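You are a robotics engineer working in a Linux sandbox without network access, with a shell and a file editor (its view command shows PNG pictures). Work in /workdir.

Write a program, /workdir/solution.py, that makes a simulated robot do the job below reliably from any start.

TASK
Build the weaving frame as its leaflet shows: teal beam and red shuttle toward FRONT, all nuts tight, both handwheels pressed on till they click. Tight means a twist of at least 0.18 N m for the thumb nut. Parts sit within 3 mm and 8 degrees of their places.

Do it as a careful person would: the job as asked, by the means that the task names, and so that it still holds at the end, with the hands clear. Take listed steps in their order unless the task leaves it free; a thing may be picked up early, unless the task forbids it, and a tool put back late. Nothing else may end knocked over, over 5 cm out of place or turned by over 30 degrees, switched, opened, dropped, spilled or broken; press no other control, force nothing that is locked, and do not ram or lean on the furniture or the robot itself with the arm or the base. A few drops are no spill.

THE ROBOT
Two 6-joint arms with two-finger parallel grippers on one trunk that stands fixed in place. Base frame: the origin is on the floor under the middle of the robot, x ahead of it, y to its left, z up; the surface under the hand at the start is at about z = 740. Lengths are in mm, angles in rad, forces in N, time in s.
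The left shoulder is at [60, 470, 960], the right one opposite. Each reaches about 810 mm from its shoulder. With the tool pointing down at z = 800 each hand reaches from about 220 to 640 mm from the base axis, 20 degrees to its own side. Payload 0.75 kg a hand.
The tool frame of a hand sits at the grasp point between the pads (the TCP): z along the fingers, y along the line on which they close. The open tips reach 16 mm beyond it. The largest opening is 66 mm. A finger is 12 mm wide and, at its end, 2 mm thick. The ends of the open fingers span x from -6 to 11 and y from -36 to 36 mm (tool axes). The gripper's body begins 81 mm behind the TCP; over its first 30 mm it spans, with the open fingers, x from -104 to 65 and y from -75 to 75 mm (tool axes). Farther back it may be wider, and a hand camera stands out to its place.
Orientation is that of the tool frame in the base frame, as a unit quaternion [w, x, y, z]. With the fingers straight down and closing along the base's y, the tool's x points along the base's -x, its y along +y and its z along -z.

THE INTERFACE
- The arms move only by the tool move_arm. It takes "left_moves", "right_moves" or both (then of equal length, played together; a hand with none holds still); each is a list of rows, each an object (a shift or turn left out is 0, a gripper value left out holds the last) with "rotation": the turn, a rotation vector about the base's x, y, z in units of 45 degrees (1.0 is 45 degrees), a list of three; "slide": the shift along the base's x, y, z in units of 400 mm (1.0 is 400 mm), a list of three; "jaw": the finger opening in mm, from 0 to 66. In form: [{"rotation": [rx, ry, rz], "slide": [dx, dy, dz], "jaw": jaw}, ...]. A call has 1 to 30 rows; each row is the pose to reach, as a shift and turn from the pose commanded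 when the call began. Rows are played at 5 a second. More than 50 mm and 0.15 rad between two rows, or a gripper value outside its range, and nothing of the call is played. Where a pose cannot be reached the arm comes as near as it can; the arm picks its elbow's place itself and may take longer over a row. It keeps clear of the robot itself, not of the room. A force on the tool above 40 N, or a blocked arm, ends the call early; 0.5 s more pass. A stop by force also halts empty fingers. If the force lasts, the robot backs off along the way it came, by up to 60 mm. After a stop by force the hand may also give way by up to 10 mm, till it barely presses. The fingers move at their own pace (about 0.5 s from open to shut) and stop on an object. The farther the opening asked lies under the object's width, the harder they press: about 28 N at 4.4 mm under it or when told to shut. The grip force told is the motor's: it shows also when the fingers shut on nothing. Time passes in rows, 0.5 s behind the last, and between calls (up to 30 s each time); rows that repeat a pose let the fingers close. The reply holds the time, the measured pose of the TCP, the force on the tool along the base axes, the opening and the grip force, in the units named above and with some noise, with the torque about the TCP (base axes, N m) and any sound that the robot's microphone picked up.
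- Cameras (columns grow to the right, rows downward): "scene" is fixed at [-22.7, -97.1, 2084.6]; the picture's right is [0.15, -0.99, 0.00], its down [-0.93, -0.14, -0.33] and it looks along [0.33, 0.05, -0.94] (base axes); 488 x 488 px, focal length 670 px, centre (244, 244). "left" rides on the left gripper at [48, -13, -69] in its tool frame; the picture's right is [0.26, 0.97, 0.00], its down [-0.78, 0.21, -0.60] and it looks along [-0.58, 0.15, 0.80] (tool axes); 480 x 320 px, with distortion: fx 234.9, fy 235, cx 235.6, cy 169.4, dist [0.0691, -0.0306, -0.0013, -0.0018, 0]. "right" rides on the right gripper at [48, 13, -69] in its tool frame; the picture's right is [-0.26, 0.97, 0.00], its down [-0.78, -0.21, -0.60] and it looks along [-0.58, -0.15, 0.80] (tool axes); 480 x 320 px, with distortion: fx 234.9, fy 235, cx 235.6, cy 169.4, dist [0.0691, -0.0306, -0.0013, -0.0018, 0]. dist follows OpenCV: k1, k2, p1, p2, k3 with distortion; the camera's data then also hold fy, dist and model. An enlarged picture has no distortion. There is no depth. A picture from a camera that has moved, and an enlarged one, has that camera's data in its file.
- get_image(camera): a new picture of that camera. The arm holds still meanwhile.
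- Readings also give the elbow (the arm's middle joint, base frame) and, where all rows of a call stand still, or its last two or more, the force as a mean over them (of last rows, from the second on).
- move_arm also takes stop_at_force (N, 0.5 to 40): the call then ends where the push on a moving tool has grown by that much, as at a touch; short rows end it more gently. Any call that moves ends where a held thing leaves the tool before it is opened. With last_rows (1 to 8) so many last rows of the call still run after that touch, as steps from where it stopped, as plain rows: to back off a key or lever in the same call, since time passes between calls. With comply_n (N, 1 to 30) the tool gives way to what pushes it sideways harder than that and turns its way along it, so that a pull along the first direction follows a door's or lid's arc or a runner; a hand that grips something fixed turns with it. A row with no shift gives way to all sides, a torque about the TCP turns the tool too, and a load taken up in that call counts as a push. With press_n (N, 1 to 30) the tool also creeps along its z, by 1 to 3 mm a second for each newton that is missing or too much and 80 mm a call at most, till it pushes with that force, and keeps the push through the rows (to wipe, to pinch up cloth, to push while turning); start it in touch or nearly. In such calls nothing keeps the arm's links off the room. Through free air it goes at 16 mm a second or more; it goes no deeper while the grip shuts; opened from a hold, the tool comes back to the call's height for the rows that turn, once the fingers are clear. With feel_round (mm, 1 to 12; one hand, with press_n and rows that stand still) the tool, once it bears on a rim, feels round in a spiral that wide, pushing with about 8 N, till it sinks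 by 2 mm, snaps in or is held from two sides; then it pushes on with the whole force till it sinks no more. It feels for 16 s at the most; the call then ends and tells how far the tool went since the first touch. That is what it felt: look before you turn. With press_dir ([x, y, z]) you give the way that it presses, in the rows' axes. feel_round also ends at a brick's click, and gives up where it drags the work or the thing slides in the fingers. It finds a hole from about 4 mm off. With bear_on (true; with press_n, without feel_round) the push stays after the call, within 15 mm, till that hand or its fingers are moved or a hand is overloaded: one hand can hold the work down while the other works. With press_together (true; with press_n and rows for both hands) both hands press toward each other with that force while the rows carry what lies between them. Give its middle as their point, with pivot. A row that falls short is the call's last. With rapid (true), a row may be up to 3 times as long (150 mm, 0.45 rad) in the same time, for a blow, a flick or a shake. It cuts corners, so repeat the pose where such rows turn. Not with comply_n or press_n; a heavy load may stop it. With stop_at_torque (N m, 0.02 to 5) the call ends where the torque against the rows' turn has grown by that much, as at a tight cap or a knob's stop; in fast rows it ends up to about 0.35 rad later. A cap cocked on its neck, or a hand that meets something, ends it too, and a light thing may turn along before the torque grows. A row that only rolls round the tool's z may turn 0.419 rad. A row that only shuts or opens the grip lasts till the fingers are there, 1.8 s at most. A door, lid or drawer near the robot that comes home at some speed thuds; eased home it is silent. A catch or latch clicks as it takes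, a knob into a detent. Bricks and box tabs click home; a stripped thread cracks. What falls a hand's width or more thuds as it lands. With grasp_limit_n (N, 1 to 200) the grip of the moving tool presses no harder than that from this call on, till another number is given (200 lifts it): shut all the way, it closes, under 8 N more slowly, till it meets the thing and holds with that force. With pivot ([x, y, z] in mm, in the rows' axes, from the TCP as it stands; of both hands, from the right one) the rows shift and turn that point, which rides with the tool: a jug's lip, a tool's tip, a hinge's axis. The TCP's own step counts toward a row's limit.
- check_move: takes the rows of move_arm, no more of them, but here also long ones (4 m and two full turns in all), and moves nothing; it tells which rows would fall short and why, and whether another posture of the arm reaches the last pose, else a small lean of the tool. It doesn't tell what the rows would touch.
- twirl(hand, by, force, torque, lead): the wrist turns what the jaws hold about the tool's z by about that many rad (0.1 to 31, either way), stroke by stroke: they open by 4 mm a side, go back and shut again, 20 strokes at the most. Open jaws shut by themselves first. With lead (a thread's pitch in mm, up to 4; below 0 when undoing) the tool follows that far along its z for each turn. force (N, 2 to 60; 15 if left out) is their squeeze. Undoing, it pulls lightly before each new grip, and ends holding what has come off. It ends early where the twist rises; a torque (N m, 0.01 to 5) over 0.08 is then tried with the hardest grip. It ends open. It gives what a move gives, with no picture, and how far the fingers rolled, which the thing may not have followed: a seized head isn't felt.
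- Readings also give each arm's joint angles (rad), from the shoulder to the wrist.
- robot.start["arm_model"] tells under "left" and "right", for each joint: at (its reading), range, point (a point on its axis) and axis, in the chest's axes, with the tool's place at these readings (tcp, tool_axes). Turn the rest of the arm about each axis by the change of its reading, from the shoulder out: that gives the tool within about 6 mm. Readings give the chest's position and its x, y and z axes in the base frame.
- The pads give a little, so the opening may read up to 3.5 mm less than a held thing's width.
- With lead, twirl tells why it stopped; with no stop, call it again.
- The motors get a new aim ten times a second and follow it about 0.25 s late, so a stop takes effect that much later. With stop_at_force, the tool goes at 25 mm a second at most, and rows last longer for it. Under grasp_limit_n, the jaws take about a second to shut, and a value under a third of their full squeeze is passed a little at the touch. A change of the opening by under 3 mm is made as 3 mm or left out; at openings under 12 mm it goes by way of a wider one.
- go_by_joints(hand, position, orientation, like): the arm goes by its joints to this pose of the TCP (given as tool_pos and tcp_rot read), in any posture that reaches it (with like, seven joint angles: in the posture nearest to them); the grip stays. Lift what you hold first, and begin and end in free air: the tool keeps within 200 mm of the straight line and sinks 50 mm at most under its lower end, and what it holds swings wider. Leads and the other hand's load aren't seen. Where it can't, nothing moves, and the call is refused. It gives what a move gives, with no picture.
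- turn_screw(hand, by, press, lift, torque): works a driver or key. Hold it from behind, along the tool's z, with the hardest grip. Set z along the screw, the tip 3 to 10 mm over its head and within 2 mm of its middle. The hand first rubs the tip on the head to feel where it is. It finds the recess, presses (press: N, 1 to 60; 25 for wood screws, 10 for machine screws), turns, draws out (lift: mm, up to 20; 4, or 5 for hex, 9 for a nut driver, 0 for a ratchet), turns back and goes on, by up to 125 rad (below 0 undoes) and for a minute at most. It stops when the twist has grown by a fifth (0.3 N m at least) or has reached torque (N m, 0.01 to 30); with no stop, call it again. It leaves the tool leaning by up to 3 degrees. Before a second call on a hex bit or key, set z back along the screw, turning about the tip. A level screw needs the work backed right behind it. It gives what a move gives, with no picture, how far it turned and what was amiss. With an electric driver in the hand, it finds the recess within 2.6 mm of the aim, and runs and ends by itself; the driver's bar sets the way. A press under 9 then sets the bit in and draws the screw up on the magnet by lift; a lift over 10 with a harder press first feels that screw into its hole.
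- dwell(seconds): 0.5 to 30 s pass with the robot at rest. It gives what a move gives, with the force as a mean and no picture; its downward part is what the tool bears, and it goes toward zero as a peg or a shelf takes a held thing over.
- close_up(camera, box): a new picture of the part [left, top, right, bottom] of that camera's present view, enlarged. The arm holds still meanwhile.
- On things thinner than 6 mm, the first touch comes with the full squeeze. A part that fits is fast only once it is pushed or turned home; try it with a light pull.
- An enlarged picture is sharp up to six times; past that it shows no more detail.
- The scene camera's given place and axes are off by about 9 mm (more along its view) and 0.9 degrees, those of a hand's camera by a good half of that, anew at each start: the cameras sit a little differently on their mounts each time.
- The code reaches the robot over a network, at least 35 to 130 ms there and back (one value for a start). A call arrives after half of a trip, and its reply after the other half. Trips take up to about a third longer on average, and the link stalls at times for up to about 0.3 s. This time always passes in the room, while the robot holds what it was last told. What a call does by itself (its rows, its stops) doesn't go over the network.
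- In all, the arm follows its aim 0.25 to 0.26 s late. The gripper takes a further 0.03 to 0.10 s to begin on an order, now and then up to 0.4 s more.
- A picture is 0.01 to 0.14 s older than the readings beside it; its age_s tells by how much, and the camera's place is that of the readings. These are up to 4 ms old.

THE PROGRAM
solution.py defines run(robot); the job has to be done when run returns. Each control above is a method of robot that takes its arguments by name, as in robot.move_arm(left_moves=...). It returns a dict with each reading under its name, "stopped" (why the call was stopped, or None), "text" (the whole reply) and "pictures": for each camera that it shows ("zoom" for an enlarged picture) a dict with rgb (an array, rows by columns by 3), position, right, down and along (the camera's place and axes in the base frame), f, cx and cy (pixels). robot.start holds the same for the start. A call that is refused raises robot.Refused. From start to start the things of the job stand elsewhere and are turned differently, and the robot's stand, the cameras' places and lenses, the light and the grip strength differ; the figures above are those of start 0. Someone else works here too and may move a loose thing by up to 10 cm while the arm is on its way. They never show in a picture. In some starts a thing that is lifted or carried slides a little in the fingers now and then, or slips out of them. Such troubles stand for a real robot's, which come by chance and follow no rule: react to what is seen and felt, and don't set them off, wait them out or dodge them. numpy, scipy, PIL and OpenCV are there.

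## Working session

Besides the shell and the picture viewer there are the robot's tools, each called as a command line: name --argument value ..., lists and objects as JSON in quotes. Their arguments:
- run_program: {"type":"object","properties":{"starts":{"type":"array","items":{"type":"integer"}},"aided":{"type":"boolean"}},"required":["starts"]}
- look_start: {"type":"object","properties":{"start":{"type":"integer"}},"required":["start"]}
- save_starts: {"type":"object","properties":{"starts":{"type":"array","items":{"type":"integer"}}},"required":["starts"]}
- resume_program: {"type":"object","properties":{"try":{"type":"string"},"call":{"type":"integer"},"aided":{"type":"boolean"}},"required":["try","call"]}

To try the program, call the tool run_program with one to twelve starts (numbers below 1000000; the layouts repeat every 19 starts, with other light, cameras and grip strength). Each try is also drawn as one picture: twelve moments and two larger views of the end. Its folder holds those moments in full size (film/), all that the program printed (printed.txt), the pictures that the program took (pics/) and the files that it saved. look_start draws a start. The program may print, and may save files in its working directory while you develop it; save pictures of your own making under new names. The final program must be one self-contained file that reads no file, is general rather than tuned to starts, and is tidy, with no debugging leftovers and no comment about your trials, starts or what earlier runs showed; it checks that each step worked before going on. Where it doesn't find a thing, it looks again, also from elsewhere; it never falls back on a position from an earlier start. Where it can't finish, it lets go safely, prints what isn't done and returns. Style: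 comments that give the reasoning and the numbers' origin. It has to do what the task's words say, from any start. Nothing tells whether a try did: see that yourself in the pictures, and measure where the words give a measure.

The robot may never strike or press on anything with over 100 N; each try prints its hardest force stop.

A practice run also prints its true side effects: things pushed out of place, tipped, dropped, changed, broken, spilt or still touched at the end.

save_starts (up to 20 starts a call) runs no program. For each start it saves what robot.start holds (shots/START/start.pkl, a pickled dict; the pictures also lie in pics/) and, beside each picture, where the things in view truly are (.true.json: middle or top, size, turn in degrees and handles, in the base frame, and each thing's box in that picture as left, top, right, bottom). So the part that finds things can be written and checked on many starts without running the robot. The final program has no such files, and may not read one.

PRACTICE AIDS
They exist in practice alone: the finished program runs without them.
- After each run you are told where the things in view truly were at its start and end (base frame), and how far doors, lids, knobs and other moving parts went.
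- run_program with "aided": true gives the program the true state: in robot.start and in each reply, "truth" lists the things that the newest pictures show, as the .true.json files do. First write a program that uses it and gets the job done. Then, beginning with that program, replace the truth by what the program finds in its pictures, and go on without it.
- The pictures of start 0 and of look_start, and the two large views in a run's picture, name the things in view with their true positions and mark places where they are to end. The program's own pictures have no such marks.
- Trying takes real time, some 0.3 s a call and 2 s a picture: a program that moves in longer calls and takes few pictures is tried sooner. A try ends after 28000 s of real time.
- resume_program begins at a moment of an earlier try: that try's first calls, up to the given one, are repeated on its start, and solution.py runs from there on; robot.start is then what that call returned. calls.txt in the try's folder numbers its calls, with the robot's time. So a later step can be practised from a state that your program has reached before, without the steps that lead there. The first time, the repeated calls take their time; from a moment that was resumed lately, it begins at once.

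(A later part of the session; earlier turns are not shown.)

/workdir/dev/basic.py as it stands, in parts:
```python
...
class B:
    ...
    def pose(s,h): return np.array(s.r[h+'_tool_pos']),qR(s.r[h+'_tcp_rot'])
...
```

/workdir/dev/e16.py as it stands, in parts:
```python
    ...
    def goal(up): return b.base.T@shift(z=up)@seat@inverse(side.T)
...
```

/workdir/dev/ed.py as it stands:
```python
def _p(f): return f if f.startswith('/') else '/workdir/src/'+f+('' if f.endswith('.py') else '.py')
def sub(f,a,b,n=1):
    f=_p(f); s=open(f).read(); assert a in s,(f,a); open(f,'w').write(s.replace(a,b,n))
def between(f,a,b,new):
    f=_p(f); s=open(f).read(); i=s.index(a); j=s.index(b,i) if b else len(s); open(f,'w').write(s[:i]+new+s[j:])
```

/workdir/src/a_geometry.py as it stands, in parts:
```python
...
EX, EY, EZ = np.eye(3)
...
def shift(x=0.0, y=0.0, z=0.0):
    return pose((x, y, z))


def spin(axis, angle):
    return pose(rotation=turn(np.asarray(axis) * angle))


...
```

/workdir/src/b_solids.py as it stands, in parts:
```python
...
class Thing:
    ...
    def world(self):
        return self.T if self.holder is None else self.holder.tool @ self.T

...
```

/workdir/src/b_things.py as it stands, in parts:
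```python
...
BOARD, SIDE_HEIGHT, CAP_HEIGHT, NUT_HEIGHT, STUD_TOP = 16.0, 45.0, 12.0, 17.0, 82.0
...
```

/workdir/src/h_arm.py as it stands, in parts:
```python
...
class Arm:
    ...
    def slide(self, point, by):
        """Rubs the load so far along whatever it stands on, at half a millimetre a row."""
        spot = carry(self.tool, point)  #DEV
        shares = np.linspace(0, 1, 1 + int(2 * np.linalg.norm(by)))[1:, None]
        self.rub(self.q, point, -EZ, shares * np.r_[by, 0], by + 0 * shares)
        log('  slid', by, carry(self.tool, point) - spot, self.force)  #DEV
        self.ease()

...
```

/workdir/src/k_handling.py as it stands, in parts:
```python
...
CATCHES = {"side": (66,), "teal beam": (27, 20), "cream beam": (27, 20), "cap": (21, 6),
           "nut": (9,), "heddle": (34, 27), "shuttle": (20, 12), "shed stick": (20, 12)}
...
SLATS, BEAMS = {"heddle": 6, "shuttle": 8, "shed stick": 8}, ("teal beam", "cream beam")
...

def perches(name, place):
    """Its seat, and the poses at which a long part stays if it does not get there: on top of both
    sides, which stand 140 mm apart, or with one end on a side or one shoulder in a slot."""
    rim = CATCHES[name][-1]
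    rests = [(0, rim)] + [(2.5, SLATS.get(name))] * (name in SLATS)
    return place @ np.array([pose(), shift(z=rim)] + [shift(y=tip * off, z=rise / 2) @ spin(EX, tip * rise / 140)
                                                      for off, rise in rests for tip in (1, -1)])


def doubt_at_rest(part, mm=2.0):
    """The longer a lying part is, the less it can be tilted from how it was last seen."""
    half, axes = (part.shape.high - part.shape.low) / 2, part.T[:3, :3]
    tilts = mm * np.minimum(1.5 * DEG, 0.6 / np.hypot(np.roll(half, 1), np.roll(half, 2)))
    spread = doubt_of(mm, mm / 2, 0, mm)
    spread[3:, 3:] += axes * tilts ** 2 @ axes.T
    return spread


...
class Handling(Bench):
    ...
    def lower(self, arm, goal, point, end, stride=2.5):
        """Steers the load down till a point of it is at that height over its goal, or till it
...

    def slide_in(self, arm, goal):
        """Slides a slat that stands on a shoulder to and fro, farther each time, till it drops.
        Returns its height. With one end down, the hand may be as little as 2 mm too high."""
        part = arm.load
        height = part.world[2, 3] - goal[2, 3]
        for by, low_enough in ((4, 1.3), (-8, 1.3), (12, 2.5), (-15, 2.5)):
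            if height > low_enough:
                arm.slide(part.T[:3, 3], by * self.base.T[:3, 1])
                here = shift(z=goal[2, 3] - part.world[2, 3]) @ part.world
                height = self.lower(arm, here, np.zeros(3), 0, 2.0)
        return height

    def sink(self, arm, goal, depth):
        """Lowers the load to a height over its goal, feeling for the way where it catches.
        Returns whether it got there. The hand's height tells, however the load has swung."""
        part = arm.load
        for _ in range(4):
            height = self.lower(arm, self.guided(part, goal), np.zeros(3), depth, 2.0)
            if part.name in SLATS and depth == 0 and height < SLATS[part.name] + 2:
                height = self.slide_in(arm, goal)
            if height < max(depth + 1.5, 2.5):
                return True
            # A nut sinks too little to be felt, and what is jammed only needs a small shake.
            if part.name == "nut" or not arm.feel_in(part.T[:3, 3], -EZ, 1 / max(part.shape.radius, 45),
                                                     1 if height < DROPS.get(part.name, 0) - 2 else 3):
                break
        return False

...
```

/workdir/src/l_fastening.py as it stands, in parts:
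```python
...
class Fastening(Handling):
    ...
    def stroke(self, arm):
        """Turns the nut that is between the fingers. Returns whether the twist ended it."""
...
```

View /workdir/pics/a.png

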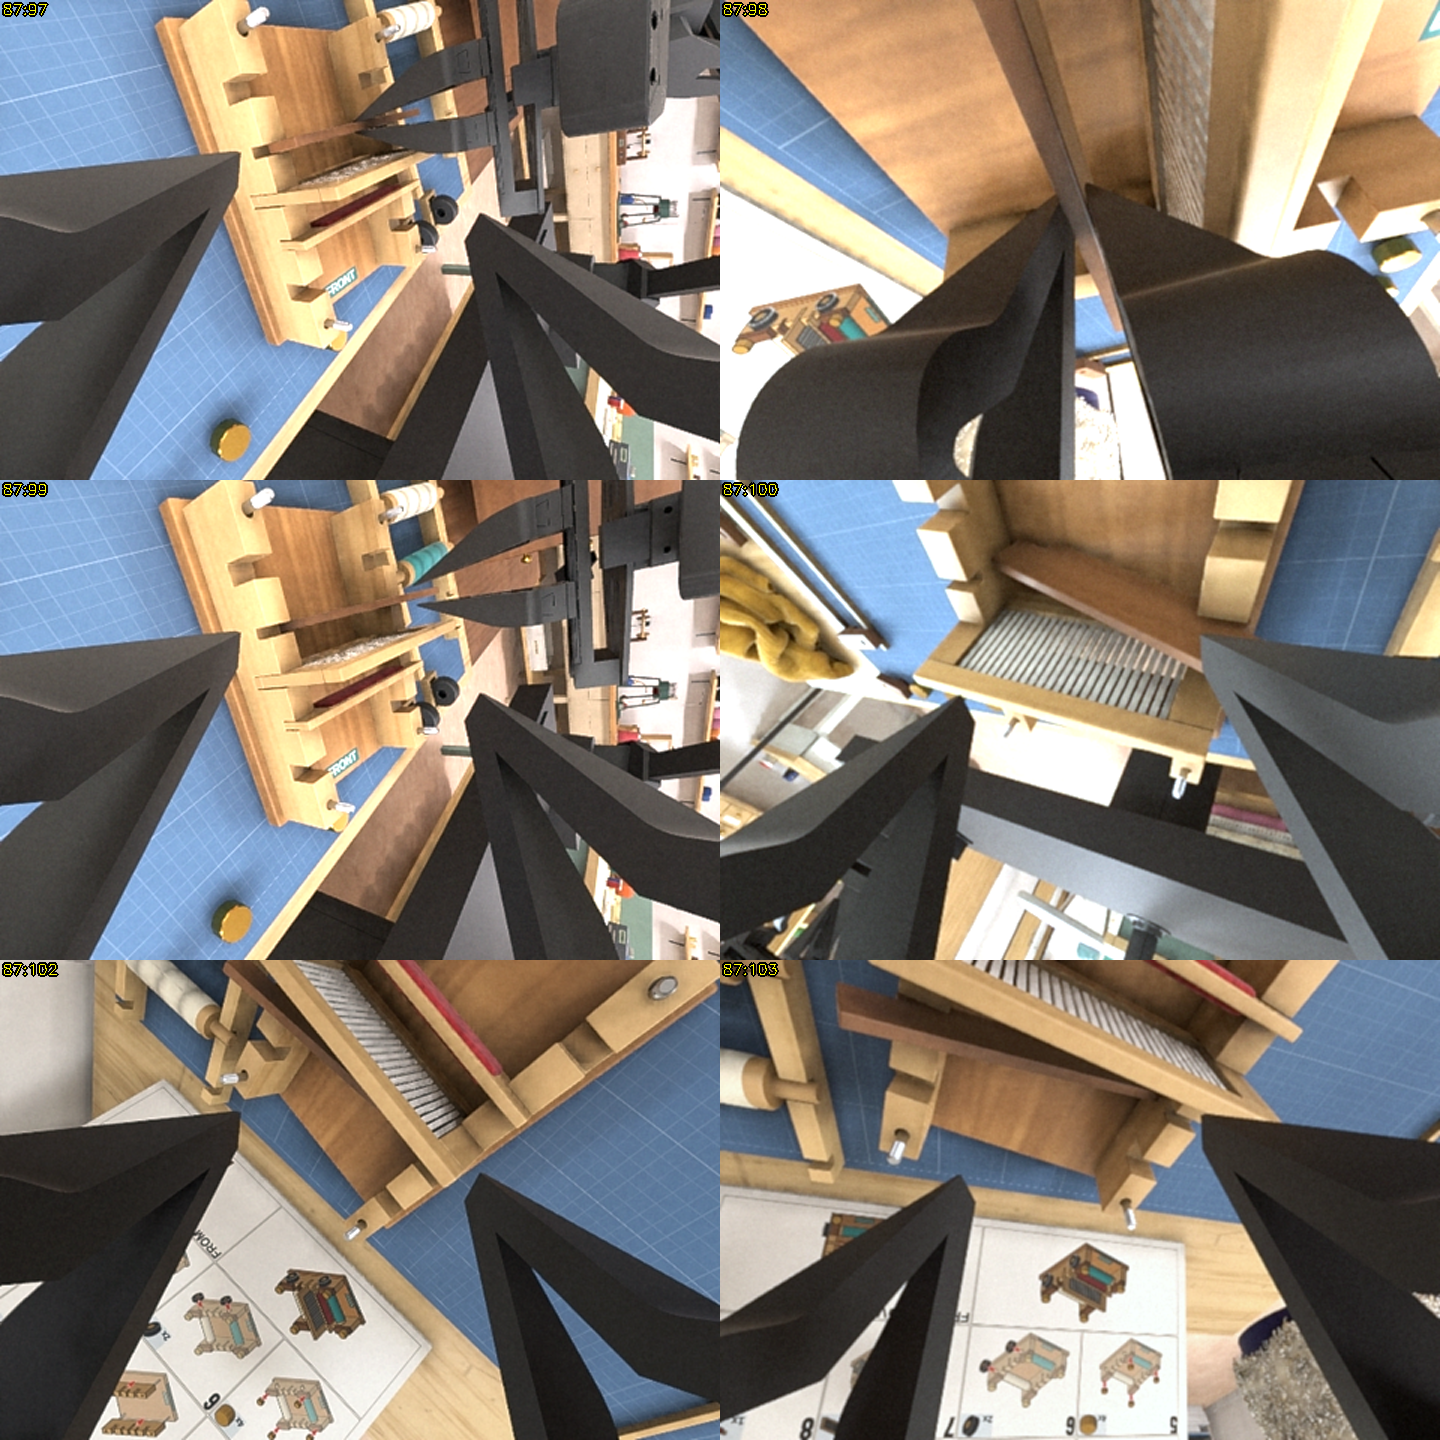

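```bash
cd /workdir/dev; cat > /tmp/x.py <<'EOF'
from ed import *
between('k_handling','    def slide_in(','    def sink(','''    def slide_in(self, arm, goal):
        """Slides a slat that stands on a shoulder to and fro, farther each time, till it drops.
        Returns its height. With one end down, the hand may be as little as 2 mm too high."""
        part, along = arm.load, self.base.T[:3, 1]
        start, height, drift = part.world[:3, 3], part.world[2, 3] - goal[2, 3], 0.0
        for mark, low_enough in ((4, 1.3), (-4, 1.3), (8, 2.5), (-8, 2.5)):
            if height > low_enough:
                arm.slide(part.T[:3, 3], (mark - drift - (part.world[:3, 3] - start) @ along) * along)
                # Pressed down, the soft arm also gives way to one side, alike in each stroke.
                drift = np.clip(drift + (part.world[:3, 3] - start) @ along - mark, -4, 4)
                here = shift(z=goal[2, 3] - part.world[2, 3]) @ part.world
                height = self.lower(arm, here, np.zeros(3), 0, 2.0)
        return height

''')
between('k_handling','def perches(','def doubt_at_rest(','''def perches(name, place):
    """Its seat, and the poses at which a long part stays if it does not get there: on top of both
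    sides, which stand 140 mm apart, or with one end on a side, with one shoulder in a slot, or
    slid so far that one end is down on the board."""
    rim = CATCHES[name][-1]
    rests = [(0, rim / 2, rim / 140)]  # shift along it, rise, tilt
    if name in SLATS:
        slope = (SIDE_HEIGHT - rim) / 100
        rests += [(2.5, SLATS[name] / 2, SLATS[name] / 140), (21, SLATS[name] - 39 * slope, slope)]
    return place @ np.array([pose(), shift(z=rim)] + [shift(y=tip * off, z=rise) @ spin(EX, tip * tilt)
                                                      for off, rise, tilt in rests for tip in (1, -1)])


''')
sub('h_arm','''        shares = np.linspace(0, 1, 1 + int(2 * np.linalg.norm(by)))[1:, None]''','''        shares = np.linspace(0, 1, 3 + int(2 * np.linalg.norm(by)))[1:, None]''')
EOF
PYTHONPATH=. python /tmp/x.py; cd ..; grep -n "slid \[" runs/061_*/log.txt | sed 's/  */ /g' | cut -c1-130; cat src/m_dragging.py
```

```text
runs/061_start76/log.txt:367:[271 404s 619] slid [0. 4. 0.] [-0.2 2.74 0.17] [-4.67 -5.44 5.79]
runs/061_start76/log.txt:379:[283 417s 664] slid [-0.01 -8. -0. ] [-1.03 -4.71 -0.1 ] [ 3.16 5.43 -1.79]
runs/061_start76/log.txt:515:[385 536s 942] slid [-0.16 4. -0.01] [0.09 0.58 0.3 ] [-4.87 -5.34 6.79]
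runs/061_start76/log.txt:525:[395 547s 994] slid [ 0.32 -7.99 0.01] [-1.61 -8.64 -0.29] [-1.3 0.89 -4. ]
runs/061_start77/log.txt:298:[222 367s 624] slid [-3.89 -0.94 -0. ] [-4.53 -1.53 -0.33] [1.31 1.19 0.9 ]
runs/061_start77/log.txt:308:[232 378s 659] slid [7.77 1.89 0. ] [ 8.21 2.28 -0.31] [-3.09 -0.77 6.41]
runs/061_start77/log.txt:319:[243 392s 704] slid [-11.66 -2.83 -0. ] [-12.28 -3.82 0.33] [1.02 1.29 0.9 ]
runs/061_start77/log.txt:331:[255 407s 755] slid [14.58 3.54 0.01] [14.11 3.73 -2.43] [-2.4 -0.48 4.31]
runs/061_start77/log.txt:428:[328 486s 924] slid [-3.89 -0.93 -0. ] [-3.74 -0.91 -0. ] [-3.83 -3.26 1.8 ]
runs/061_start77/log.txt:434:[334 494s 955] slid [7.78 1.87 0. ] [ 2.04 0.77 -1.04] [-11.78 -9.08 9.21]
runs/061_start77/log.txt:441:[341 504s 998] slid [-11.67 -2.8 -0. ] [-9.9 -3.06 0.58] [ 3.41 1.07 -2. ]
runs/061_start82/log.txt:249:[186 304s 479] slid [-0.02 4. 0. ] [ 0.9 2.41 -0.18] [-1.12 -2.19 6.1 ]
runs/061_start82/log.txt:260:[197 315s 518] slid [ 0.03 -8. -0.01] [-0.65 -6.39 -0.05] [5.91 6.61 0.5 ]
runs/061_start82/log.txt:271:[208 329s 560] slid [-0.05 12. 0.01] [ 0.79 9.43 -0.22] [-3.25 -3.56 6.8 ]
runs/061_start82/log.txt:280:[217 342s 600] slid [ 0.06 -15. -0.02] [-1.81 -8.08 0.47] [ 8.37 10.37 -0.6 ]
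runs/061_start82/log.txt:353:[281 411s 795] slid [0.04 4. 0.01] [ 0.26 2.47 -1.2 ] [-0.72 -1.29 3.2 ]
runs/061_start82/log.txt:365:[293 424s 845] slid [-0.08 -8. -0.01] [ -1.24 -10.13 -0.98] [ 0.01 0.5 -0.2 ]
runs/061_start82/log.txt:377:[305 438s 892] slid [ 0.13 12. 0.02] [ 0.7 10.98 -0.25] [-0.9 -0.19 3. ]
runs/061_start82/log.txt:388:[316 453s 948] slid [ -0.16 -15. -0.02] [ -0.51 -14.19 0.53] [ 4.77 4.73 -0.5 ]
runs/061_start82/log.txt:446:[370 512s 1143] slid [0.04 4. 0.01] [ 0.73 1.83 -0.02] [-4.05 -3.64 6.8 ]
runs/061_start82/log.txt:454:[378 522s 1179] slid [-0.07 -8. -0.01] [-0.48 -6.94 0.31] [3.65 3.34 0.4 ]
runs/061_start82/log.txt:463:[387 534s 1215] slid [ 0.11 12. 0.02] [ 0.29 9.55 -0.91] [-4.06 -4.64 7.5 ]
runs/061_start82/log.txt:572:[464 649s 1476] slid [ 0.02 4. -0. ] [-0.07 0.27 0.1 ] [-3.01 -6.85 2.4 ]
runs/061_start82/log.txt:582:[474 660s 1516] slid [-0.05 -8. 0. ] [-0.81 -7.8 -3.46] [-0.68 1.11 0.7 ]
runs/061_start82/log.txt:669:[536 734s 1671] slid [ 0.05 4. -0. ] [0.3 2.85 0.44] [-2.43 -2.46 4.5 ]
runs/061_start82/log.txt:685:[552 749s 1719] slid [-0.09 -8. 0.01] [ -0.27 -11.29 -1.47] [ 5.55 3.51 -1.51]
runs/061_start82/log.txt:699:[566 765s 1766] slid [ 0.14 12. -0.01] [ 0.56 11. 1.62] [-0.8 -0.79 5.4 ]
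runs/061_start83/log.txt:250:[183 277s 432] slid [ 0.14 -4. 0. ] [-0.03 -5.39 -0.64] [ 2.34 2.56 -0.3 ]
runs/061_start83/log.txt:260:[193 288s 465] slid [-0.28 8. -0. ] [ 1.05 5.14 -0.54] [-2.12 -2.79 5.5 ]
runs/061_start83/log.txt:269:[202 300s 504] slid [ 0.42 -11.99 0. ] [ -0.23 -11.3 0.37] [ 3.06 3.85 -1.1 ]
runs/061_start83/log.txt:280:[213 314s 551] slid [-0.52 14.99 -0. ] [ 0.61 12.99 -0.55] [-3.76 -5.57 7.39]
runs/061_start83/log.txt:400:[299 428s 726] slid [ 0.11 -4. 0. ] [ 0.66 -3.71 0.26] [-0.94 1.9 6.69]
runs/061_start83/log.txt:410:[309 439s 763] slid [-0.22 8. -0. ] [-0.5 9.47 0.05] [ 1.82 -2.18 0.21]
runs/061_start83/log.txt:419:[318 451s 802] slid [ 0.33 -12. 0. ] [ 1.21 -9.42 -0.33] [-2.55 3.68 5.59]
runs/061_start83/log.txt:498:[375 522s 932] slid [ 0.13 -4. 0. ] [-0.31 -2.16 0.11] [4.54 6.91 4.1 ]
runs/061_start83/log.txt:502:[379 528s 953] slid [-0.26 8. -0. ] [ 0.2 7.07 -4.44] [ 2.03 -0.16 6.19]
runs/061_start84/log.txt:317:[230 346s 549] slid [ 0.02 4. -0. ] [-0.13 2.98 -4.48] [-2.64 -3.73 4.02]
runs/061_start84/log.txt:412:[302 434s 721] slid [ 0.01 4. -0.01] [0.75 1.93 0.26] [-0.9 -3.69 11.61]
runs/061_start84/log.txt:415:[305 440s 742] slid [-0.03 -8. 0.01] [-0.38 -8.12 -0.98] [4.83 6.06 0.17]
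runs/061_start87/log.txt:282:[205 289s 487] slid [-0. 4. 0.01] [-0.2 0.94 -0.1 ] [ 2.15 -0.33 7.99]
runs/061_start87/log.txt:291:[214 299s 521] slid [ 0. -8. -0.01] [ -1.44 -13.48 0.34] [0.91 1.49 0.2 ]
runs/061_start87/log.txt:300:[223 311s 556] slid [-0.01 12. 0.02] [-0.01 5.82 -0.19] [-0.08 -2.41 6.4 ]
runs/061_start87/log.txt:309:[232 323s 600] slid [ 0.01 -15. -0.02] [ -2.11 -18.85 -0.69] [3.83 3.17 1.68]
runs/061_start87/log.txt:375:[284 381s 772] slid [0.02 4. 0. ] [1.11 3.01 0.04] [-5.5 -5.27 6.63]
runs/061_start87/log.txt:383:[292 390s 806] slid [-0.03 -8. -0.01] [-1.2 -7.52 0.19] [1.53 2.69 1.09]
runs/061_start87/log.txt:395:[304 404s 854] slid [ 0.05 12. 0.01] [ 0.35 10.83 -2.56] [ 0.32 -1.71 5.2 ]
runs/061_start87/log.txt:491:[380 498s 1038] slid [0.04 4. 0. ] [ 0.41 2.99 -0.14] [ 0.72 -3.02 7.09]
runs/061_start87/log.txt:497:[386 506s 1064] slid [-0.07 -8. -0. ] [ 0.24 -7.76 0.97] [ 2.92 3.68 -0.91]
runs/061_start87/log.txt:500:[389 513s 1086] slid [ 0.11 12. 0.01] [ 2.89 11.32 0.1 ] [3.76 1.66 7.38]
runs/061_start87/log.txt:513:[402 530s 1115] slid [ -0.13 -15. -0.01] [ 0.09 -16.72 2.02] [-1.01 -1.69 -0.4 ]
runs/061_start87/log.txt:536:[425 563s 1225] slid [0.04 4. 0. ] [0.49 0.22 0.01] [ 0.66 -1.22 10.19]
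runs/061_start87/log.txt:724:[570 746s 1597] slid [ 0.02 4. -0. ] [0.96 3.39 0.19] [ 0.05 -0.31 6.7 ]
runs/061_start87/log.txt:736:[582 759s 1652] slid [-0.05 -8. 0.01] [-1.34 -4.51 0.54] [ 5.05 7.56 -0.73]
runs/061_start87/log.txt:746:[592 772s 1700] slid [ 0.07 12. -0.01] [-0.04 7.54 -4.8 ] [-2.1 -4.09 4.61]
runs/061_start87/log.txt:887:[690 916s 1947] slid [ 0.71 3.94 -0. ] [ 0.26 0.81 -0.1 ] [-5.39 -5.87 7.04]
runs/061_start87/log.txt:894:[697 926s 1981] slid [-1.43 -7.87 0.01] [ -1.89 -10.97 0.71] [3.84 3.07 1.67]
runs/061_start87/log.txt:900:[703 935s 2021] slid [ 2.14 11.81 -0.01] [ 2.16 7.94 -0.41] [-7.2 -8.15 8.15]
runs/061_start87/log.txt:905:[708 945s 2072] slid [ -2.68 -14.76 0.02] [ -3.76 -18.28 -0.46] [4.43 4.37 0.27]

# ======================================================================================
# Sliding the frame. Some seats lie beyond either arm, the far nuts nearly always, so a
# hand takes the frame by a side and draws it over the mat. Here places on the mat are
# complex numbers, and a pose is a place and a heading of length one.
# ======================================================================================

HANDLES = [-98.0, -46.5, -15.5, 15.5, 46.5, 98.0]  # places along a side
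GYRATION = 125.0  # the lever of the base's friction against turning
GRIP_LEVER = 40.0  # the grip holds 0.6 N m and the frame drags with 9 N; two thirds are used
STRIDE, STRIDES = 10.0, 14
LEAD = 25.0  # the arm is soft: its aim has to be so far ahead before the frame follows
WRIST_REACH = 585.0  # from the shoulder, with the elbow still well bent
FOOTPRINT = np.array([115 + 86j, -115 + 86j, -115 - 97j, 115 - 97j])  # the wheels included
# What a seat that comes within reach is worth, and what it costs to get there.
SEAT_WORTH, DRAG_COST, BLOCKER_COST = 3.5, 2.0, 2.5


def planar(points):
    return points[..., 0] + 1j * points[..., 1]


def spatial(places):
    return np.stack([places.real, places.imag, 0 * places.real], -1)


def drag_path(handle, way, share):
    """The base's poses, from its own frame, as a handle draws it with its middle going one
    way and the grip bearing that share of its torque: friction's limit is an ellipsoid."""
    rate = 0.0
    for _ in range(4):
        torque = share * GRIP_LEVER * np.hypot(1, GYRATION * rate)
        rate = ((handle.conjugate() * way).imag + torque) / GYRATION ** 2 + 1e-9
    headings = np.exp(1j * rate * STRIDE * np.arange(STRIDES + 1) / abs(way + 1j * rate * handle))
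    return way * (headings - 1) / (1j * rate), headings


class Stand:
    """A pose of the frame, the drags that lead to it and the loose parts that are in their way."""

    def __init__(self, place, heading, legs, blockers):
        self.place, self.heading, self.legs, self.blockers = place, heading, legs, blockers
        self.T = flat(place.real, place.imag, 0, np.angle(heading))
        self.score = self.serves = None


class DragPlanner:
    def __init__(self, bench, stuck):
        """stuck: the loose parts that cannot be cleared away."""
        self.bench, self.to_base = bench, inverse(bench.base.T)
        self.shoulders = np.array([arm.shoulder for arm in bench.arms])
        self.bare = bench.heights(bench.parts)
        self.framed = bench.heights(bench.loose)
        lying = [part for part in bench.loose if part.holder is None and part not in bench.aboard]
        self.movable = [part for part in lying if part.name in PARKING and part not in stuck]
        fixed = [solid.corners for solid in SHAPES["mat"].solids[1:]]
        fixed += [carry(part.T, part.shape.corners) for part in lying if part not in self.movable]
        movable = [carry(part.T, part.shape.corners) for part in self.movable]
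        # Each obstacle is a few points, marked with a bit: the first for all that is fixed.
        self.points, self.bits = [], []
        for bit, outline in [(1, c) for c in fixed] + [(2 << k, c) for k, c in enumerate(movable)]:
            box_corners = cv2.boxPoints(cv2.minAreaRect(outline[:, :2].astype(np.float32)))
            ring = planar(np.r_[box_corners, box_corners[:1]])
            for a, b in zip(ring, ring[1:]):
                some = np.linspace(a, b, 2 + int(abs(b - a) / (60 if bit == 1 else 25)))[1:]
                self.points += list(some)
                self.bits += [bit] * len(some)
        self.points, self.bits = np.array(self.points), np.array(self.bits + [1] * 3)
        self._list_drags()
        self.seats = [(seat, self._ways_to(seat)) for seat in bench.seats if seat.part is None]

    def wrists(self, tools):
        """For tool poses in the room: the wrists' places on the base, and how far over the
        mat from a shoulder they may be."""
        points = backed_off(tools, HOVER)[:, :3, 3] - HAND * tools[:, :3, 2]
        rise = points[:, 2] - self.shoulders[0, 2]
        return planar(carry(self.to_base, points)), np.sqrt(WRIST_REACH ** 2 - rise ** 2)

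    def _list_drags(self):
        self.handles, paths, wrists, reaches, spots = [], [], [], [], []
        for side in (part for part in self.bench.frame if part.name == "side"):
            heights = self.bench.heights(self.bench.loose + [side])
            for x in HANDLES:
                tools = side.T @ np.array([g[0] for g in grasps_at((x, 0, 33), EY, 20, ASLANT)])
                cost, openings = squeeze(tools, 20, heights)
                for spot in self.bench.bad_handles[-2:]:
                    cost[np.linalg.norm(carry(self.to_base @ tools[0], PINCH) - spot) < 10] = np.inf
                wrist, reach = self.wrists(tools)
                reach[np.isinf(cost)] = 0
                for angle, share in itertools.product(range(0, 360, 30), (-1, 0, 1)):
                    self.handles.append((self.to_base @ tools, cost, openings))
                    spots.append(planar(carry(self.to_base @ side.T, (x, 0, 0))))
                    paths.append(drag_path(spots[-1], np.exp(1j * angle * DEG), share))
                    wrists.append(wrist[::2])
                    reaches.append(np.maximum(reach[::2], reach[1::2]))
        self.paths, self.grips, self.reaches = np.array(paths), np.array(wrists), np.array(reaches)
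        self.spots = np.array(spots)

    def _ways_to(self, seat):
        """For each arm: the wrist's places, reaches and costs with which it can serve a seat."""
        bench, grasps = self.bench, GRASPS[seat.name]
        stance = bench.base.T @ seat.last_held
        tools = stance @ grasps.twins @ grasps.poses[:, None]
        setting = holds(None, seat.name, [stance], self.framed, seat.grasps)[0]
        setting += 1.5 * (1 + tools[..., 2, 2])
        parts = [part for part in bench.loose if part.name == seat.name]
        ways = []
        for arm in bench.arms:
            taking = np.full(len(tools), MOVE_COST if seat.name in PARKING else np.inf)
            for part in parts:
                if part.holder is None:
                    taking = np.minimum(taking, holds(arm, seat.name, [part.T], self.bare)[0].min(1))
                elif part.holder is arm:
                    taking[part.grasp] = 0
            cost = (setting + taking[:, None]).ravel()
            order = np.argsort(cost)[:np.isfinite(cost).sum()]
            wrist, reach = self.wrists(tools.reshape(-1, 4, 4)[order])
            _, first = np.unique(np.round(wrist / 20), return_index=True)
            ways.append((wrist[first], reach[first], cost[order][first]))
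        return ways

    def judge(self, places, headings):
        """For poses of the frame: the worth of the seats that can be served there, in their
        order, less a little for how far off the next is; and whether any can be served."""
        worth, count = np.zeros((2, len(places)))
        going = np.ones(len(places), bool)
        shoulders = (planar(self.shoulders)[:, None] - places) / headings
        for _, group in itertools.groupby(self.seats, lambda pair: pair[0].step):
            shorts = []
            for seat, ways in group:
                gain, short = np.zeros(len(places)), np.full(len(places), 400.0)
                for own, other, (wrist, reach, cost) in zip(shoulders, shoulders[::-1], ways):
                    beyond, soft = np.abs(own[:, None] - wrist) - reach, 0
                    if seat.name == "wheel":  # the other hand, leaning, reaches 100 mm farther
                        spot = 15.5 * np.sign(seat.T[0, 3]) + STUD_Y * 1j
                        beyond = np.maximum(beyond, np.abs(other - spot)[:, None] - WRIST_REACH - 70)
                        soft = softness(planar(seat.T[:3, 3]) - own)[:, None]
                        beyond = np.maximum(beyond, 80 * (soft + 0.15 - self.bench.softest))
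                    gains = SEAT_WORTH - cost + beyond.clip(-30) / -60 - 0.5 * np.maximum(soft - 3, 0)
                    gains = np.maximum(gains, 0.5) * (beyond < 0)
                    gain = np.maximum(gain, gains.max(1, initial=0))
                    short = np.minimum(short, beyond.min(1, initial=400))
                worth += gain * going
                count += (short < 0) * going
                shorts.append(np.maximum(short, 0))
            worth -= np.sum(shorts, 0) / 50 * going
            going &= np.max(shorts, 0) == 0
        return worth, count > 0

    def clearances(self, places, headings):
        """How far the frame stays from each obstacle point and each bound, at these poses."""
        points = (self.points - places[..., None]) * headings[..., None].conj()
        points = np.maximum.reduce([points.real - FOOTPRINT[0].real, FOOTPRINT[2].real - points.real,
                                    points.imag - FOOTPRINT[0].imag, FOOTPRINT[2].imag - points.imag])
        corners = (places[..., None] + headings[..., None] * FOOTPRINT).real
        studs = (places[..., None] + headings[..., None] * planar(np.array(CORNERS))).real
        # The arms' plate, the leaflet, and the mat's edges, which the studs must not pass.
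        plate = self.bench.arms[0].model.stand()[0, 3] + PLATE_FRONT
        bounds = [corners.min(-1) - plate, LEAFLET - corners.max(-1), MAT_HALF[0] + 12 - np.abs(studs).max(-1)]
        return np.concatenate([points, np.stack(bounds, -1)], -1)

    def follow_on(self, stand):
        """The poses that one more drag leads to: places, headings, blockers, drags, strides."""
        places = stand.place + stand.heading * self.paths[:, 0]
        headings = stand.heading * self.paths[:, 1]
        able = np.zeros(places.shape, bool)
        for arm, shoulder in zip(self.bench.arms, planar(self.shoulders)):
            apart_ = np.abs(((shoulder - places) / headings)[..., None] - self.grips[:, None])
            within = np.logical_and.accumulate(apart_ < self.reaches[:, None], 1).any(2)
            able |= within & (arm.load is None)
        # With the tool upright, the plate keeps a hand's aim some 235 mm ahead of the robot.
        hands = places + headings * self.spots[:, None]
        aims = spatial(hands + LEAD / STRIDE * np.diff(hands, prepend=hands[:, :1]))
        able &= carry(inverse(self.bench.arms[0].model.stand()), aims)[..., 0] > 235
        # The frame keeps 12 mm from everything, or at least comes no nearer than it is.
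        least = np.minimum(self.clearances(np.array(stand.place), np.array(stand.heading)) - 0.5, 12)
        bits = np.ones(places.shape, int)
        bits[able] = np.bitwise_or.reduce(self.bits * (self.clearances(places[able], headings[able]) < least), -1)
        bits[:, 0] = stand.blockers
        bits = np.bitwise_or.accumulate(bits, 1)
        drags, strides = np.nonzero((bits & 1 == 0) & (np.arange(STRIDES + 1) > 2))
        return places[drags, strides], headings[drags, strides], bits[drags, strides], drags, strides

    def stands(self, width, depth=5):
        """Poses worth going to, best first, from a beam search over drags."""
        base = self.bench.base.T
        front = [Stand(planar(base[:3, 3]), np.exp(1j * yaw_of(base)), [], 0)]
        worth, serves = self.judge(np.array([front[0].place]), np.array([front[0].heading]))
        front[0].score, front[0].serves = worth[0], serves[0]
        found = list(front)
        for level in range(1, depth + 1) if len(self.paths) else ():
            ends = [self.follow_on(stand) for stand in front]
            if not ends:
                break
            parents = np.repeat(np.arange(len(front)), [len(end[0]) for end in ends])
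            places, headings, bits, drags, strides = (np.concatenate(c) for c in zip(*ends))
            cost = DRAG_COST * level + 0.02 * strides + BLOCKER_COST * sum(
                bits >> k & 1 for k in range(1, len(self.movable) + 1))
            order = thinned(places, headings, cost, 8.0)
            worth, serves = self.judge(places[order], headings[order])
            score, before, front = worth - cost[order], front, []
            picks = thinned(places[order], headings[order], -score, 25.0)[:width]
            for k, value, good in zip(order[picks], score[picks], serves[picks]):
                parent = before[parents[k]]
                front.append(Stand(places[k], headings[k],
                                   parent.legs + [(parent, drags[k], strides[k])], bits[k]))
                front[-1].score, front[-1].serves = value, good
            found += front
        return sorted((stand for stand in found if stand.serves), key=lambda stand: -stand.score)

    def track(self, leg):
        """The base's poses along a drag."""
        stand, drag, strides = leg
        return stand.T @ np.array([flat(p.real, p.imag, 0, np.angle(h))
                                   for p, h in self.paths[drag].T[:strides + 1]])

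    def grip_for(self, leg, heights):
        """The best arm, grasp (in the base's frame) and opening for a drag, or None."""
        track, (grasps, price, openings) = self.track(leg), self.handles[leg[1]]
        tools = track[:, None] @ grasps
        led = tools[-1:].copy()
        led[..., :3, 3] += LEAD / STRIDE * (tools[-1] - tools[-2])[:, :3, 3]
        tools = np.r_[tools, led].reshape(-1, 4, 4)
        clear = heights.clear(tools, np.r_[BODY_SKIN, finger_points(38)], 6.0)
        clear[-len(grasps):] = True
        choices = []
        for arm in (arm for arm in self.bench.arms if arm.load is None):
            cost = np.where(clear, strain(arm, tools), np.inf).reshape(-1, len(grasps)).max(0) + price
            rolls = arm.model.joints(tools)[:, 5].reshape(-1, len(grasps))
            cost[np.ptp(rolls, axis=0) > np.pi] = np.inf
            choices += [(cost.min(), arm, grasps[cost.argmin()], openings[cost.argmin()])]
        best = min(choices, key=lambda choice: choice[0])
        return best[1:] if np.isfinite(best[0]) else None


def thinned(places, headings, cost, cell):
    """The cheapest pose in each cell of so many mm, cheapest first."""
    order = np.argsort(cost)
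    cells = np.rint(np.c_[places.real, places.imag, 120 * np.angle(headings)][order] / cell)
    return order[np.sort(np.unique(cells @ (1e6, 1e3, 1), return_index=True)[1])]


class Dragging(Fastening):
    def drag(self, arm, grasp, opening, track):
        """Takes the frame by a side and draws it along a track of poses."""
        self.travel(arm, arm.model.joints(backed_off(self.base.T @ grasp, HOVER)), opening)
        view = arm.look()
        if not self.measure_frame(view):
            raise Trouble("the frame is not where it was", self.base)
        self.check_mat(view)
        self.bad_handles.append(carry(grasp, PINCH))
        self.reach_for(arm, self.base, grasp)
        arm.grip(0)
        width = arm.opening
        if abs(width - 19.5) > 3:
            raise Trouble(f"the fingers shut to {width} mm on the frame", self.base)
        self.bad_handles.pop()

        def hand():
            """The fingertips' place and the heading of their closing line."""
            return flat(*carry(arm.tool, PINCH), np.arctan2(arm.tool[1, 1], arm.tool[0, 1]))

        held = inverse(self.base.T) @ hand()
        marks = track @ held
        for _ in range(len(marks) + 12):
            # The aim is led on by whatever is missing to the next mark.
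            misses = gap(hand(), marks)
            nearest = np.linalg.norm(misses[:, :2], axis=1).argmin()
            step = misses[min(nearest + 1, len(marks) - 1)] * (1, 1, 0, 0, 0, 1)
            pried = arm.opening > width + 2 or np.linalg.norm(arm.force) > 28
            log('   drag', nearest, step[[0, 1, 5]] * [1, 1, 1e3], arm.force, arm.torque[2], arm.opening)  #DEV
            if pried or np.linalg.norm(step[:2]) < 3:
                break
            step[2] = np.clip(0.4 * arm.force[2] - 0.4, -2, 2)  # neither lift it nor press it down
            tool = inverse(arm.bias) @ nudge(hand(), 0.9 * step) @ inverse(hand()) @ arm.tool
            change = arm.model.joints(tool) - arm.q
            if arm.spare(arm.aim + change) < -0.02 or arm.jog(change, 2)["stopped"]:
                break
        arm.ease()
        T = hand() @ inverse(held)
        self.put_frame(flat(*T[:2, 3], 0, yaw_of(T)))
        log('  dragged', gap(track[-1], self.base.T)[[0, 1, 5]] * [1, 1, 1e3])  #DEV
        self.let_go(arm, opening)
        self.measure(self.frame, [arm.look()], doubt_of(2, 0.15, 0.04, 2))
        self.find_frame(arm)
        log('  measured', gap(track[-1], self.base.T)[[0, 1, 5]] * [1, 1, 1e3])  #DEV
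```

```bash
cd /workdir/dev; cat > /tmp/x.py <<'EOF'
from ed import *
between('k_handling','    def slide_in(','    def sink(','''    def slide_in(self, arm, goal):
        """Slides a slat that stands on a shoulder to and fro, farther each time, till it drops.
        Returns its height. With one end down, the hand may be as little as 2 mm too high.
        A stroke ends up to 4 mm off its mark, and at 20 mm an end would leave its slot."""
        part, along = arm.load, self.base.T[:3, 1]
        start, height = part.world[:3, 3], part.world[2, 3] - goal[2, 3]
        for mark, low_enough in ((5, 1.3), (-5, 1.3), (9, 2.5), (-9, 2.5)):
            if height > low_enough:
                arm.slide(part.T[:3, 3], (mark - (part.world[:3, 3] - start) @ along) * along)
                here = shift(z=goal[2, 3] - part.world[2, 3]) @ part.world
                height = self.lower(arm, here, np.zeros(3), 0, 2.0)
        return height

''')
EOF
PYTHONPATH=. python /tmp/x.py; cd ..; cat src/l_fastening.py; cat dev/t93.py; sed -n 1,40p dev/t60.py
```

```text
# ======================================================================================
# Tightening the nuts and pressing the wheels on.
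# ======================================================================================

STROKE = 2.7  # the last joint rolls so far to either side
PITCH = 1.0  # a nut was seen to sink 0.86 mm in a stroke of 5.4 rad
# N m beyond the joints' friction: a third over the 0.18 asked for. The fingers slip over the
# nut's flats at about 0.45, which bounds the twist.
TIGHT = 0.24
# Where a hand can hold the frame down against a push on the rear wheel, in the base's frame,
# and at what cost; from the far side's top there is less leverage against tipping.
HOLD_DOWN = [((30, 15, BOARD), 0.0), ((30, 35, BOARD), 0.1), ((15.5, STUD_Y, SIDE_TOP), 0.5)]
LEANING = np.array([spin(EZ, azimuth * DEG) @ spin(EY, lean * DEG) @ spin(EZ, roll * DEG) @ DOWN
                    for lean in (0, 15, 30, 45, 55) for roll in range(0, 360, 30)
                    for azimuth in range(0, 360, 20 if lean else 360)])
HOLD = 24.0  # N; with the push that it takes up, it stays well under the robot's stop at 40
TIPS = PINCH + 3 * EZ
SHUT_HAND = np.r_[BODY_SKIN, finger_points(0)]


def touches(arm, spots, way, within, heights, alone=True):
    """The cheapest pose with the shut fingertips 8 mm short of one of these (point, cost)
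    spots, pointing within so many degrees of the way to press. Returns cost and pose."""
    turns = LEANING[LEANING[:, :3, 2] @ way > np.cos(within * DEG)] @ pose(-TIPS)
    tools = np.concatenate([pose(point - 8 * way) @ turns for point, _ in spots])
    cost = strain(arm, tools) + np.repeat([price for _, price in spots], len(turns))
    able = np.isfinite(cost)
    able[able] = heights.clear(tools[able], SHUT_HAND, 3.5) & heights.clear(tools[able], BODY_SKIN, 12.0)
    if not alone:
        # The other hand has yet to come 25 mm nearer.
        apart = np.minimum(*[arm.off_other(backed_off(tools[able], off), SHUT_HAND) for off in (0, HOVER)])
        apart = np.minimum(apart, arm.off_other_arm(arm.model.joints(tools[able])) - 75)
        cost[able] += np.where(apart > 35, np.clip(1 - apart / 80, 0, 1), np.inf)
    cost[~able] = np.inf
    return cost.min(), tools[cost.argmin()]


def softness(offset):
    """How far the waist's spring lets a hand give way, in mm for each N of a push along the
    base's y. offset: from the shoulder to the hand in the base's axes, as x + iy."""
    return np.abs(offset.real) * np.abs(offset) / STIFFNESS[0] / 1000


def clicked(arm):
    """Whether the last thing heard was a wheel going home, not one coming off."""
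    return arm.heard[-1:] in (["snap"], ["click"])


class Fastening(Handling):
    def __init__(self, robot):
        super().__init__(robot)
        # The robot takes an arm for blocked once its aim leads by some 90 mm, and most wheels
        # go home at 18 N. That limits how soft an arm may be toward a wheel's seat.
        self.softest = 4.3

    def stroke(self, arm):
        """Turns the nut that is between the fingers. Returns whether the twist ended it."""
        at = inverse(NUT_TWIRL)[:3, 3]
        aims, start = [], arm.q
        for angle in np.linspace(0, STROKE - arm.rolled, int((STROKE - arm.rolled) / 0.14) + 2)[1:]:
            # The nut is 3 mm off the last joint's axis; the wrist leans to make up for that.
            q = start - arm.side * angle * np.eye(6)[5]
            tools = arm.model.tool(np.r_[[start, q], q + 1e-5 * np.eye(6)[3:5]])
            spots = (tools @ pose(at))[:, :2, 3]
            q[3:5] += np.linalg.solve((spots[2:] - spots[1]).T / 1e-5, spots[0] - spots[1])
            aims.append(arm.aim + q - start)
        return "torque" in (arm.play(aims, stop_at_torque=TIGHT)["stopped"] or "")

    def start_nut(self, arm, seat):
        """The first stroke, with the nut still in the hand."""
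        nut = arm.load
        if arm.tool[2, 2] < -np.cos(4 * DEG):
            self.stroke(arm)
        self.release(arm, 40)
        self.put_in(nut, seat)

    def tighten(self, seat):
        """Runs a nut down its stud, stroke by stroke, and tightens it."""
        nut = seat.part
        tools = nut.T @ GRASPS["nut"].twins @ NUT_TWIRL
        arm = min(self.arms, key=lambda arm: np.linalg.norm(arm.tool[:3, 3] - tools[0, :3, 3])
                  + 1e3 * (arm.reaches(tools).max() < 0))
        if np.linalg.norm(arm.tool[:3, 3] - tools[0, :3, 3]) > 12:
            tool = tools[strain(arm, tools).argmin()]
            self.travel(arm, arm.model.joints(backed_off(tool, HOVER)), 40)
            self.measure_frame(arm.look())
            self.reach_for(arm, nut, inverse(nut.T) @ tool)
        stops = 0
        for _ in range(16):
            arm.roll(-STROKE - arm.rolled)
            height = self.nut_height(arm, seat)
            goal = twin_like("nut", nut.T, arm.tool @ inverse(NUT_TWIRL)) @ NUT_TWIRL
            if size_of(gap(arm.tool, goal))[1] > 2.5:
                arm.line(shift(z=1.5) @ goal, pace=8)
            for _ in range(5):
                miss = carry(goal, PINCH) - carry(arm.tool, PINCH)
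                if np.linalg.norm(miss * (1, 1, 0.5)) < 1:
                    break
                arm.steer(goal, PINCH, rise=miss[2] > 2)
            arm.grip(0)
            if abs(arm.opening - 25) > 3:
                raise Trouble(f"the fingers shut to {arm.opening} mm on the nut", nut)
            stops = stops + 1 if self.stroke(arm) else 0
            log('  stroke', height, arm.rolled, stops, arm.torque[2], arm.force, arm.opening)  #DEV
            arm.grip(40)
            nut.T = shift(z=-np.clip(height, 0, PITCH * STROKE / np.pi)) @ nut.T
            # Gleaming brass may look too near; then it is enough that it will not turn again.
            if stops > 1 and arm.rolled < 1 - STROKE or stops and self.nut_height(arm, seat) < 1.5:
                nut.T, seat.done = self.base.T @ seat.T, True
                return self.let_go(arm, 40)
        raise Trouble("a nut does not come tight", nut)

    def nut_height(self, arm, seat):
        """Measures how far a nut stands above its seat."""
        view, nut = arm.look(), seat.part
        self.measure_frame(view)
        shows = self.measure([nut], [view], doubt_of(1, 1.5, 0.3, 0.3), 4)
        off = (inverse(self.base.T @ seat.T) @ nut.T)[:3, 3]
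        if not shows or np.linalg.norm(off[:2]) > 5:
            raise Trouble("a nut is not on its stud", nut)
        nut.T = pose(nut.T[:3, 3])
        return off[2]

    def hold_spots(self, seat):
        return [(carry(self.base.T, np.array(point) * (np.sign(seat.T[0, 3]), 1, 1)), cost)
                for point, cost in HOLD_DOWN]

    def softness(self, arm, seat):
        return softness(complex(*(seat.T[:3, 3] - carry(inverse(self.base.T), arm.shoulder))[:2]))

    def hindrance(self, arm, seat):
        """What a seat costs an arm beyond its own reach: its failures with the frame standing as
        it does, and for a wheel its softness, the room before the stub and the other hand's help."""
        failures = sum(balk[:2] == (arm, seat) and apart(self.base.shape, balk[2], self.base.T) < 15
                       for balk in self.balks)
        cost = 0.7 * failures if failures < 3 else np.inf
        if seat.name != "wheel":
            return cost
        if self.softness(arm, seat) > self.softest:
            return np.inf
        cost += 0.5 * max(self.softness(arm, seat) - 3, 0)
        heights = self.heights([part for part in self.loose if part.name == "wheel" and self.at_seat(part, seat)])
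        if not heights.clear(np.array([self.base.T @ shift(y=-APPROACH) @ seat.T]), SKINS["wheel"], 3.5)[0]:
            return np.inf
        return cost + touches(arm.other, self.hold_spots(seat), -EZ, 35, heights)[0]

    def hold_down(self, arm, seat):
        """The frame slides at 9 N and a wheel takes up to 25, so one hand bears down on it."""
        cost, tool = touches(arm, self.hold_spots(seat), -EZ, 35, self.heights(), alone=False)
        if not np.isfinite(cost):
            raise Trouble(f"the {arm.name} hand has no room to hold the frame")
        arm.grip(0)
        self.travel(arm, arm.model.joints(backed_off(tool, HOVER)), alone=False)
        arm.line(tool, shift(z=-8) @ tool, pace=10)
        arm.jog(arm.q + slack(arm.q)[0] + arm.leads(TIPS, -HOLD * EZ) - arm.aim, 6)
        log('  holding', arm.force, gap(tool, arm.tool) * [1, 1, 1, 1e3, 1e3, 1e3])  #DEV

    def shove(self, arm, goal):
        """Pushes the wheel toward the frame, harder each time, till it clicks. It is rocked, so
        that it does not jam, and the hand that holds the frame takes up half of the push.
        Returns whether the robot let it finish."""
        wheel, other, way = arm.load, arm.other, self.base.T[:3, 1]
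        time, holding, last = np.arange(1, 17)[:, None] / 16, other.aim, 0.0
        rocking = np.sin(np.pi * time) * (np.sin(4 * np.pi * time) * self.base.T[:3, 0]
                                          + np.cos(4 * np.pi * time) * EZ)
        for force in (12, 18, 23, 27, 30, 1):
            short = gap(wheel.world, goal)[:3] @ way
            if force > 1 and (clicked(arm) or short < -6):  # beyond its seat, the frame is sliding
                continue
            anchor = pose(wheel.world[:3, 3] + way * max(short, 0), goal[:3, :3])
            poses = np.array([nudge(anchor, np.r_[0, 0, 0, 0.035 * (force > 1) * rock]) for rock in rocking])
            path = arm.model.joints(inverse(arm.bias) @ poses @ inverse(wheel.T))
            forces = (last + (force - last) * np.minimum(2.5 * time, 1)) * way
            last = force
            stopped = arm.play(arm.aims(path, np.zeros(6))[0] + arm.leads(wheel.T[:3, 3], forces),
                               others=holding + other.leads(TIPS, -0.45 * forces))["stopped"]
            log('  shoved', force, arm.heard, arm.force, other.force, gap(goal, wheel.world) * [1, 1, 1, 1e3, 1e3, 1e3])  #DEV
            if stopped:
                arm.ease()
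                other.ease()
                return False
        return True

    def push_on(self, move):
        """Pushes the wheel that is in the hand on its stub."""
        arm, wheel, seat = move.arm, move.part, move.seat
        goal, opening = self.best_twin(arm, self.base.T @ seat.T, -APPROACH * self.base.T[:3, 1])

        def short_by(distance):
            return twin_like("wheel", self.base.T @ shift(y=-distance) @ seat.T, goal)

        def off():
            return (inverse(self.base.T @ seat.T) @ wheel.world)[:3, 3]

        if not self.at_seat(wheel, seat):
            self.travel(arm, arm.model.joints(short_by(APPROACH) @ inverse(wheel.T)))
        self.hold_down(arm.other, seat)
        for _ in range(4):
            arm.home_in(pose(self.base.T[:3, 1] * (-22 - off()[1])) @ arm.tool, 4)
            view, arm.heard = arm.look(), []
            self.check_load(arm, [view])
            if not self.measure_frame(view):
                log('  frame unseen')  #DEV
            arm.home_in(short_by(16.5) @ inverse(wheel.T), 2, 2)
            for _ in range(9):
                if off()[1] > -10.5:
                    break
                # It is led on only while in line; the shoulder cannot do better than 1.5 mm.
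                onward, level = 2.5 * (np.hypot(off()[0], off()[2] / 2) < 1), off()[2] * (abs(off()[2]) < 1.5)
                arm.steer(shift(z=level) @ short_by(-off()[1] - onward) @ inverse(wheel.T),
                          wheel.T[:3, 3], rise=True)
            log('  touched', off(), arm.force)  #DEV
            arm.feel_in(wheel.T[:3, 3], self.base.T[:3, 1])
            if off()[1] > -9 and not self.shove(arm, short_by(0)):
                self.softest = max(0.85 * self.softness(arm, seat), 2.6)
                break
            log('  pushed', arm.heard, off(), arm.force)  #DEV
            if clicked(arm) or off()[1] > 6:
                break
        if not clicked(arm):
            arm.home_in(pose(self.base.T[:3, 1] * -30) @ arm.tool, 4)
            raise Trouble("the wheel does not click on its stub")
        self.let_go(arm, opening + 6)
        if clicked(arm):
            self.put_in(wheel, seat)
        arm.other.ease()
        arm.other.home_in(shift(z=HOVER + 15) @ arm.other.tool, 6)
        if not seat.done:
            raise Trouble("the wheel came off again", wheel)
        self.confirm(arm, wheel, seat)
from t60 import *
import time
b=full('/workdir/runs/060_start82/state/64.pkl'); arm=b.arms[0]; arm.opening=66
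print(len(b.route(arm,REST)))
for s,c in (('87',904),):
    b=full(f'/workdir/runs/060_start{s}/state/{c}.pkl'); t=time.time()
    p=DragPlanner(b,()); 
    for st in p.stands(30)[:4]:
        old=b.base.T; b.put_frame(st.T); print(st.place,np.angle(st.heading)/DEG,len(st.legs),st.score,[round(b.softness(a,b.due[0]),1) for a in b.arms], b.best_move(False) is not None); b.put_frame(old)
    print(time.time()-t)
from off import *
import off
def full(path):
    b=load_full(path,Job); d=pickle.load(open(path,'rb'))
    for p,s in zip(b.parts,d['parts']):
        for k,v in s.items():
            if k not in('holder','seat'): setattr(p,k,v)
    for s,f in zip(b.seats,d['done']): s.done=f
    for s,f in zip(b.seats,d['tried']): s.tried=f
    b.surveyed=True
    for a in b.arms: a.opening=38 if a.load else 66
    return b
if __name__=='__main__':
  for run,c in (('47',973),('48',1001),('56',1266)):
    b=full(f'/workdir/runs/049_start{run}/state/{c}.pkl')
    m=b.best_move(False); arm=m.arm; wheel=m.part; seat=m.seat
    goal,op=b.best_twin(arm,b.base.T@seat.T)
    place=twin_like('wheel',b.base.T@shift(y=-24)@seat.T,goal); T=place@inverse(wheel.T)
    q=arm.model.joints(T); H=b.heights()
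    print(run,b.base.T[:3,3],yaw_of(b.base.T)/DEG,'q',q,'spare',arm.spare(q),arm.reaches(goal@inverse(wheel.T)),'room',H.room(T[None],arm.outline()),H.room(T[None],BODY_SKIN),arm.q, T[:3,3])
```

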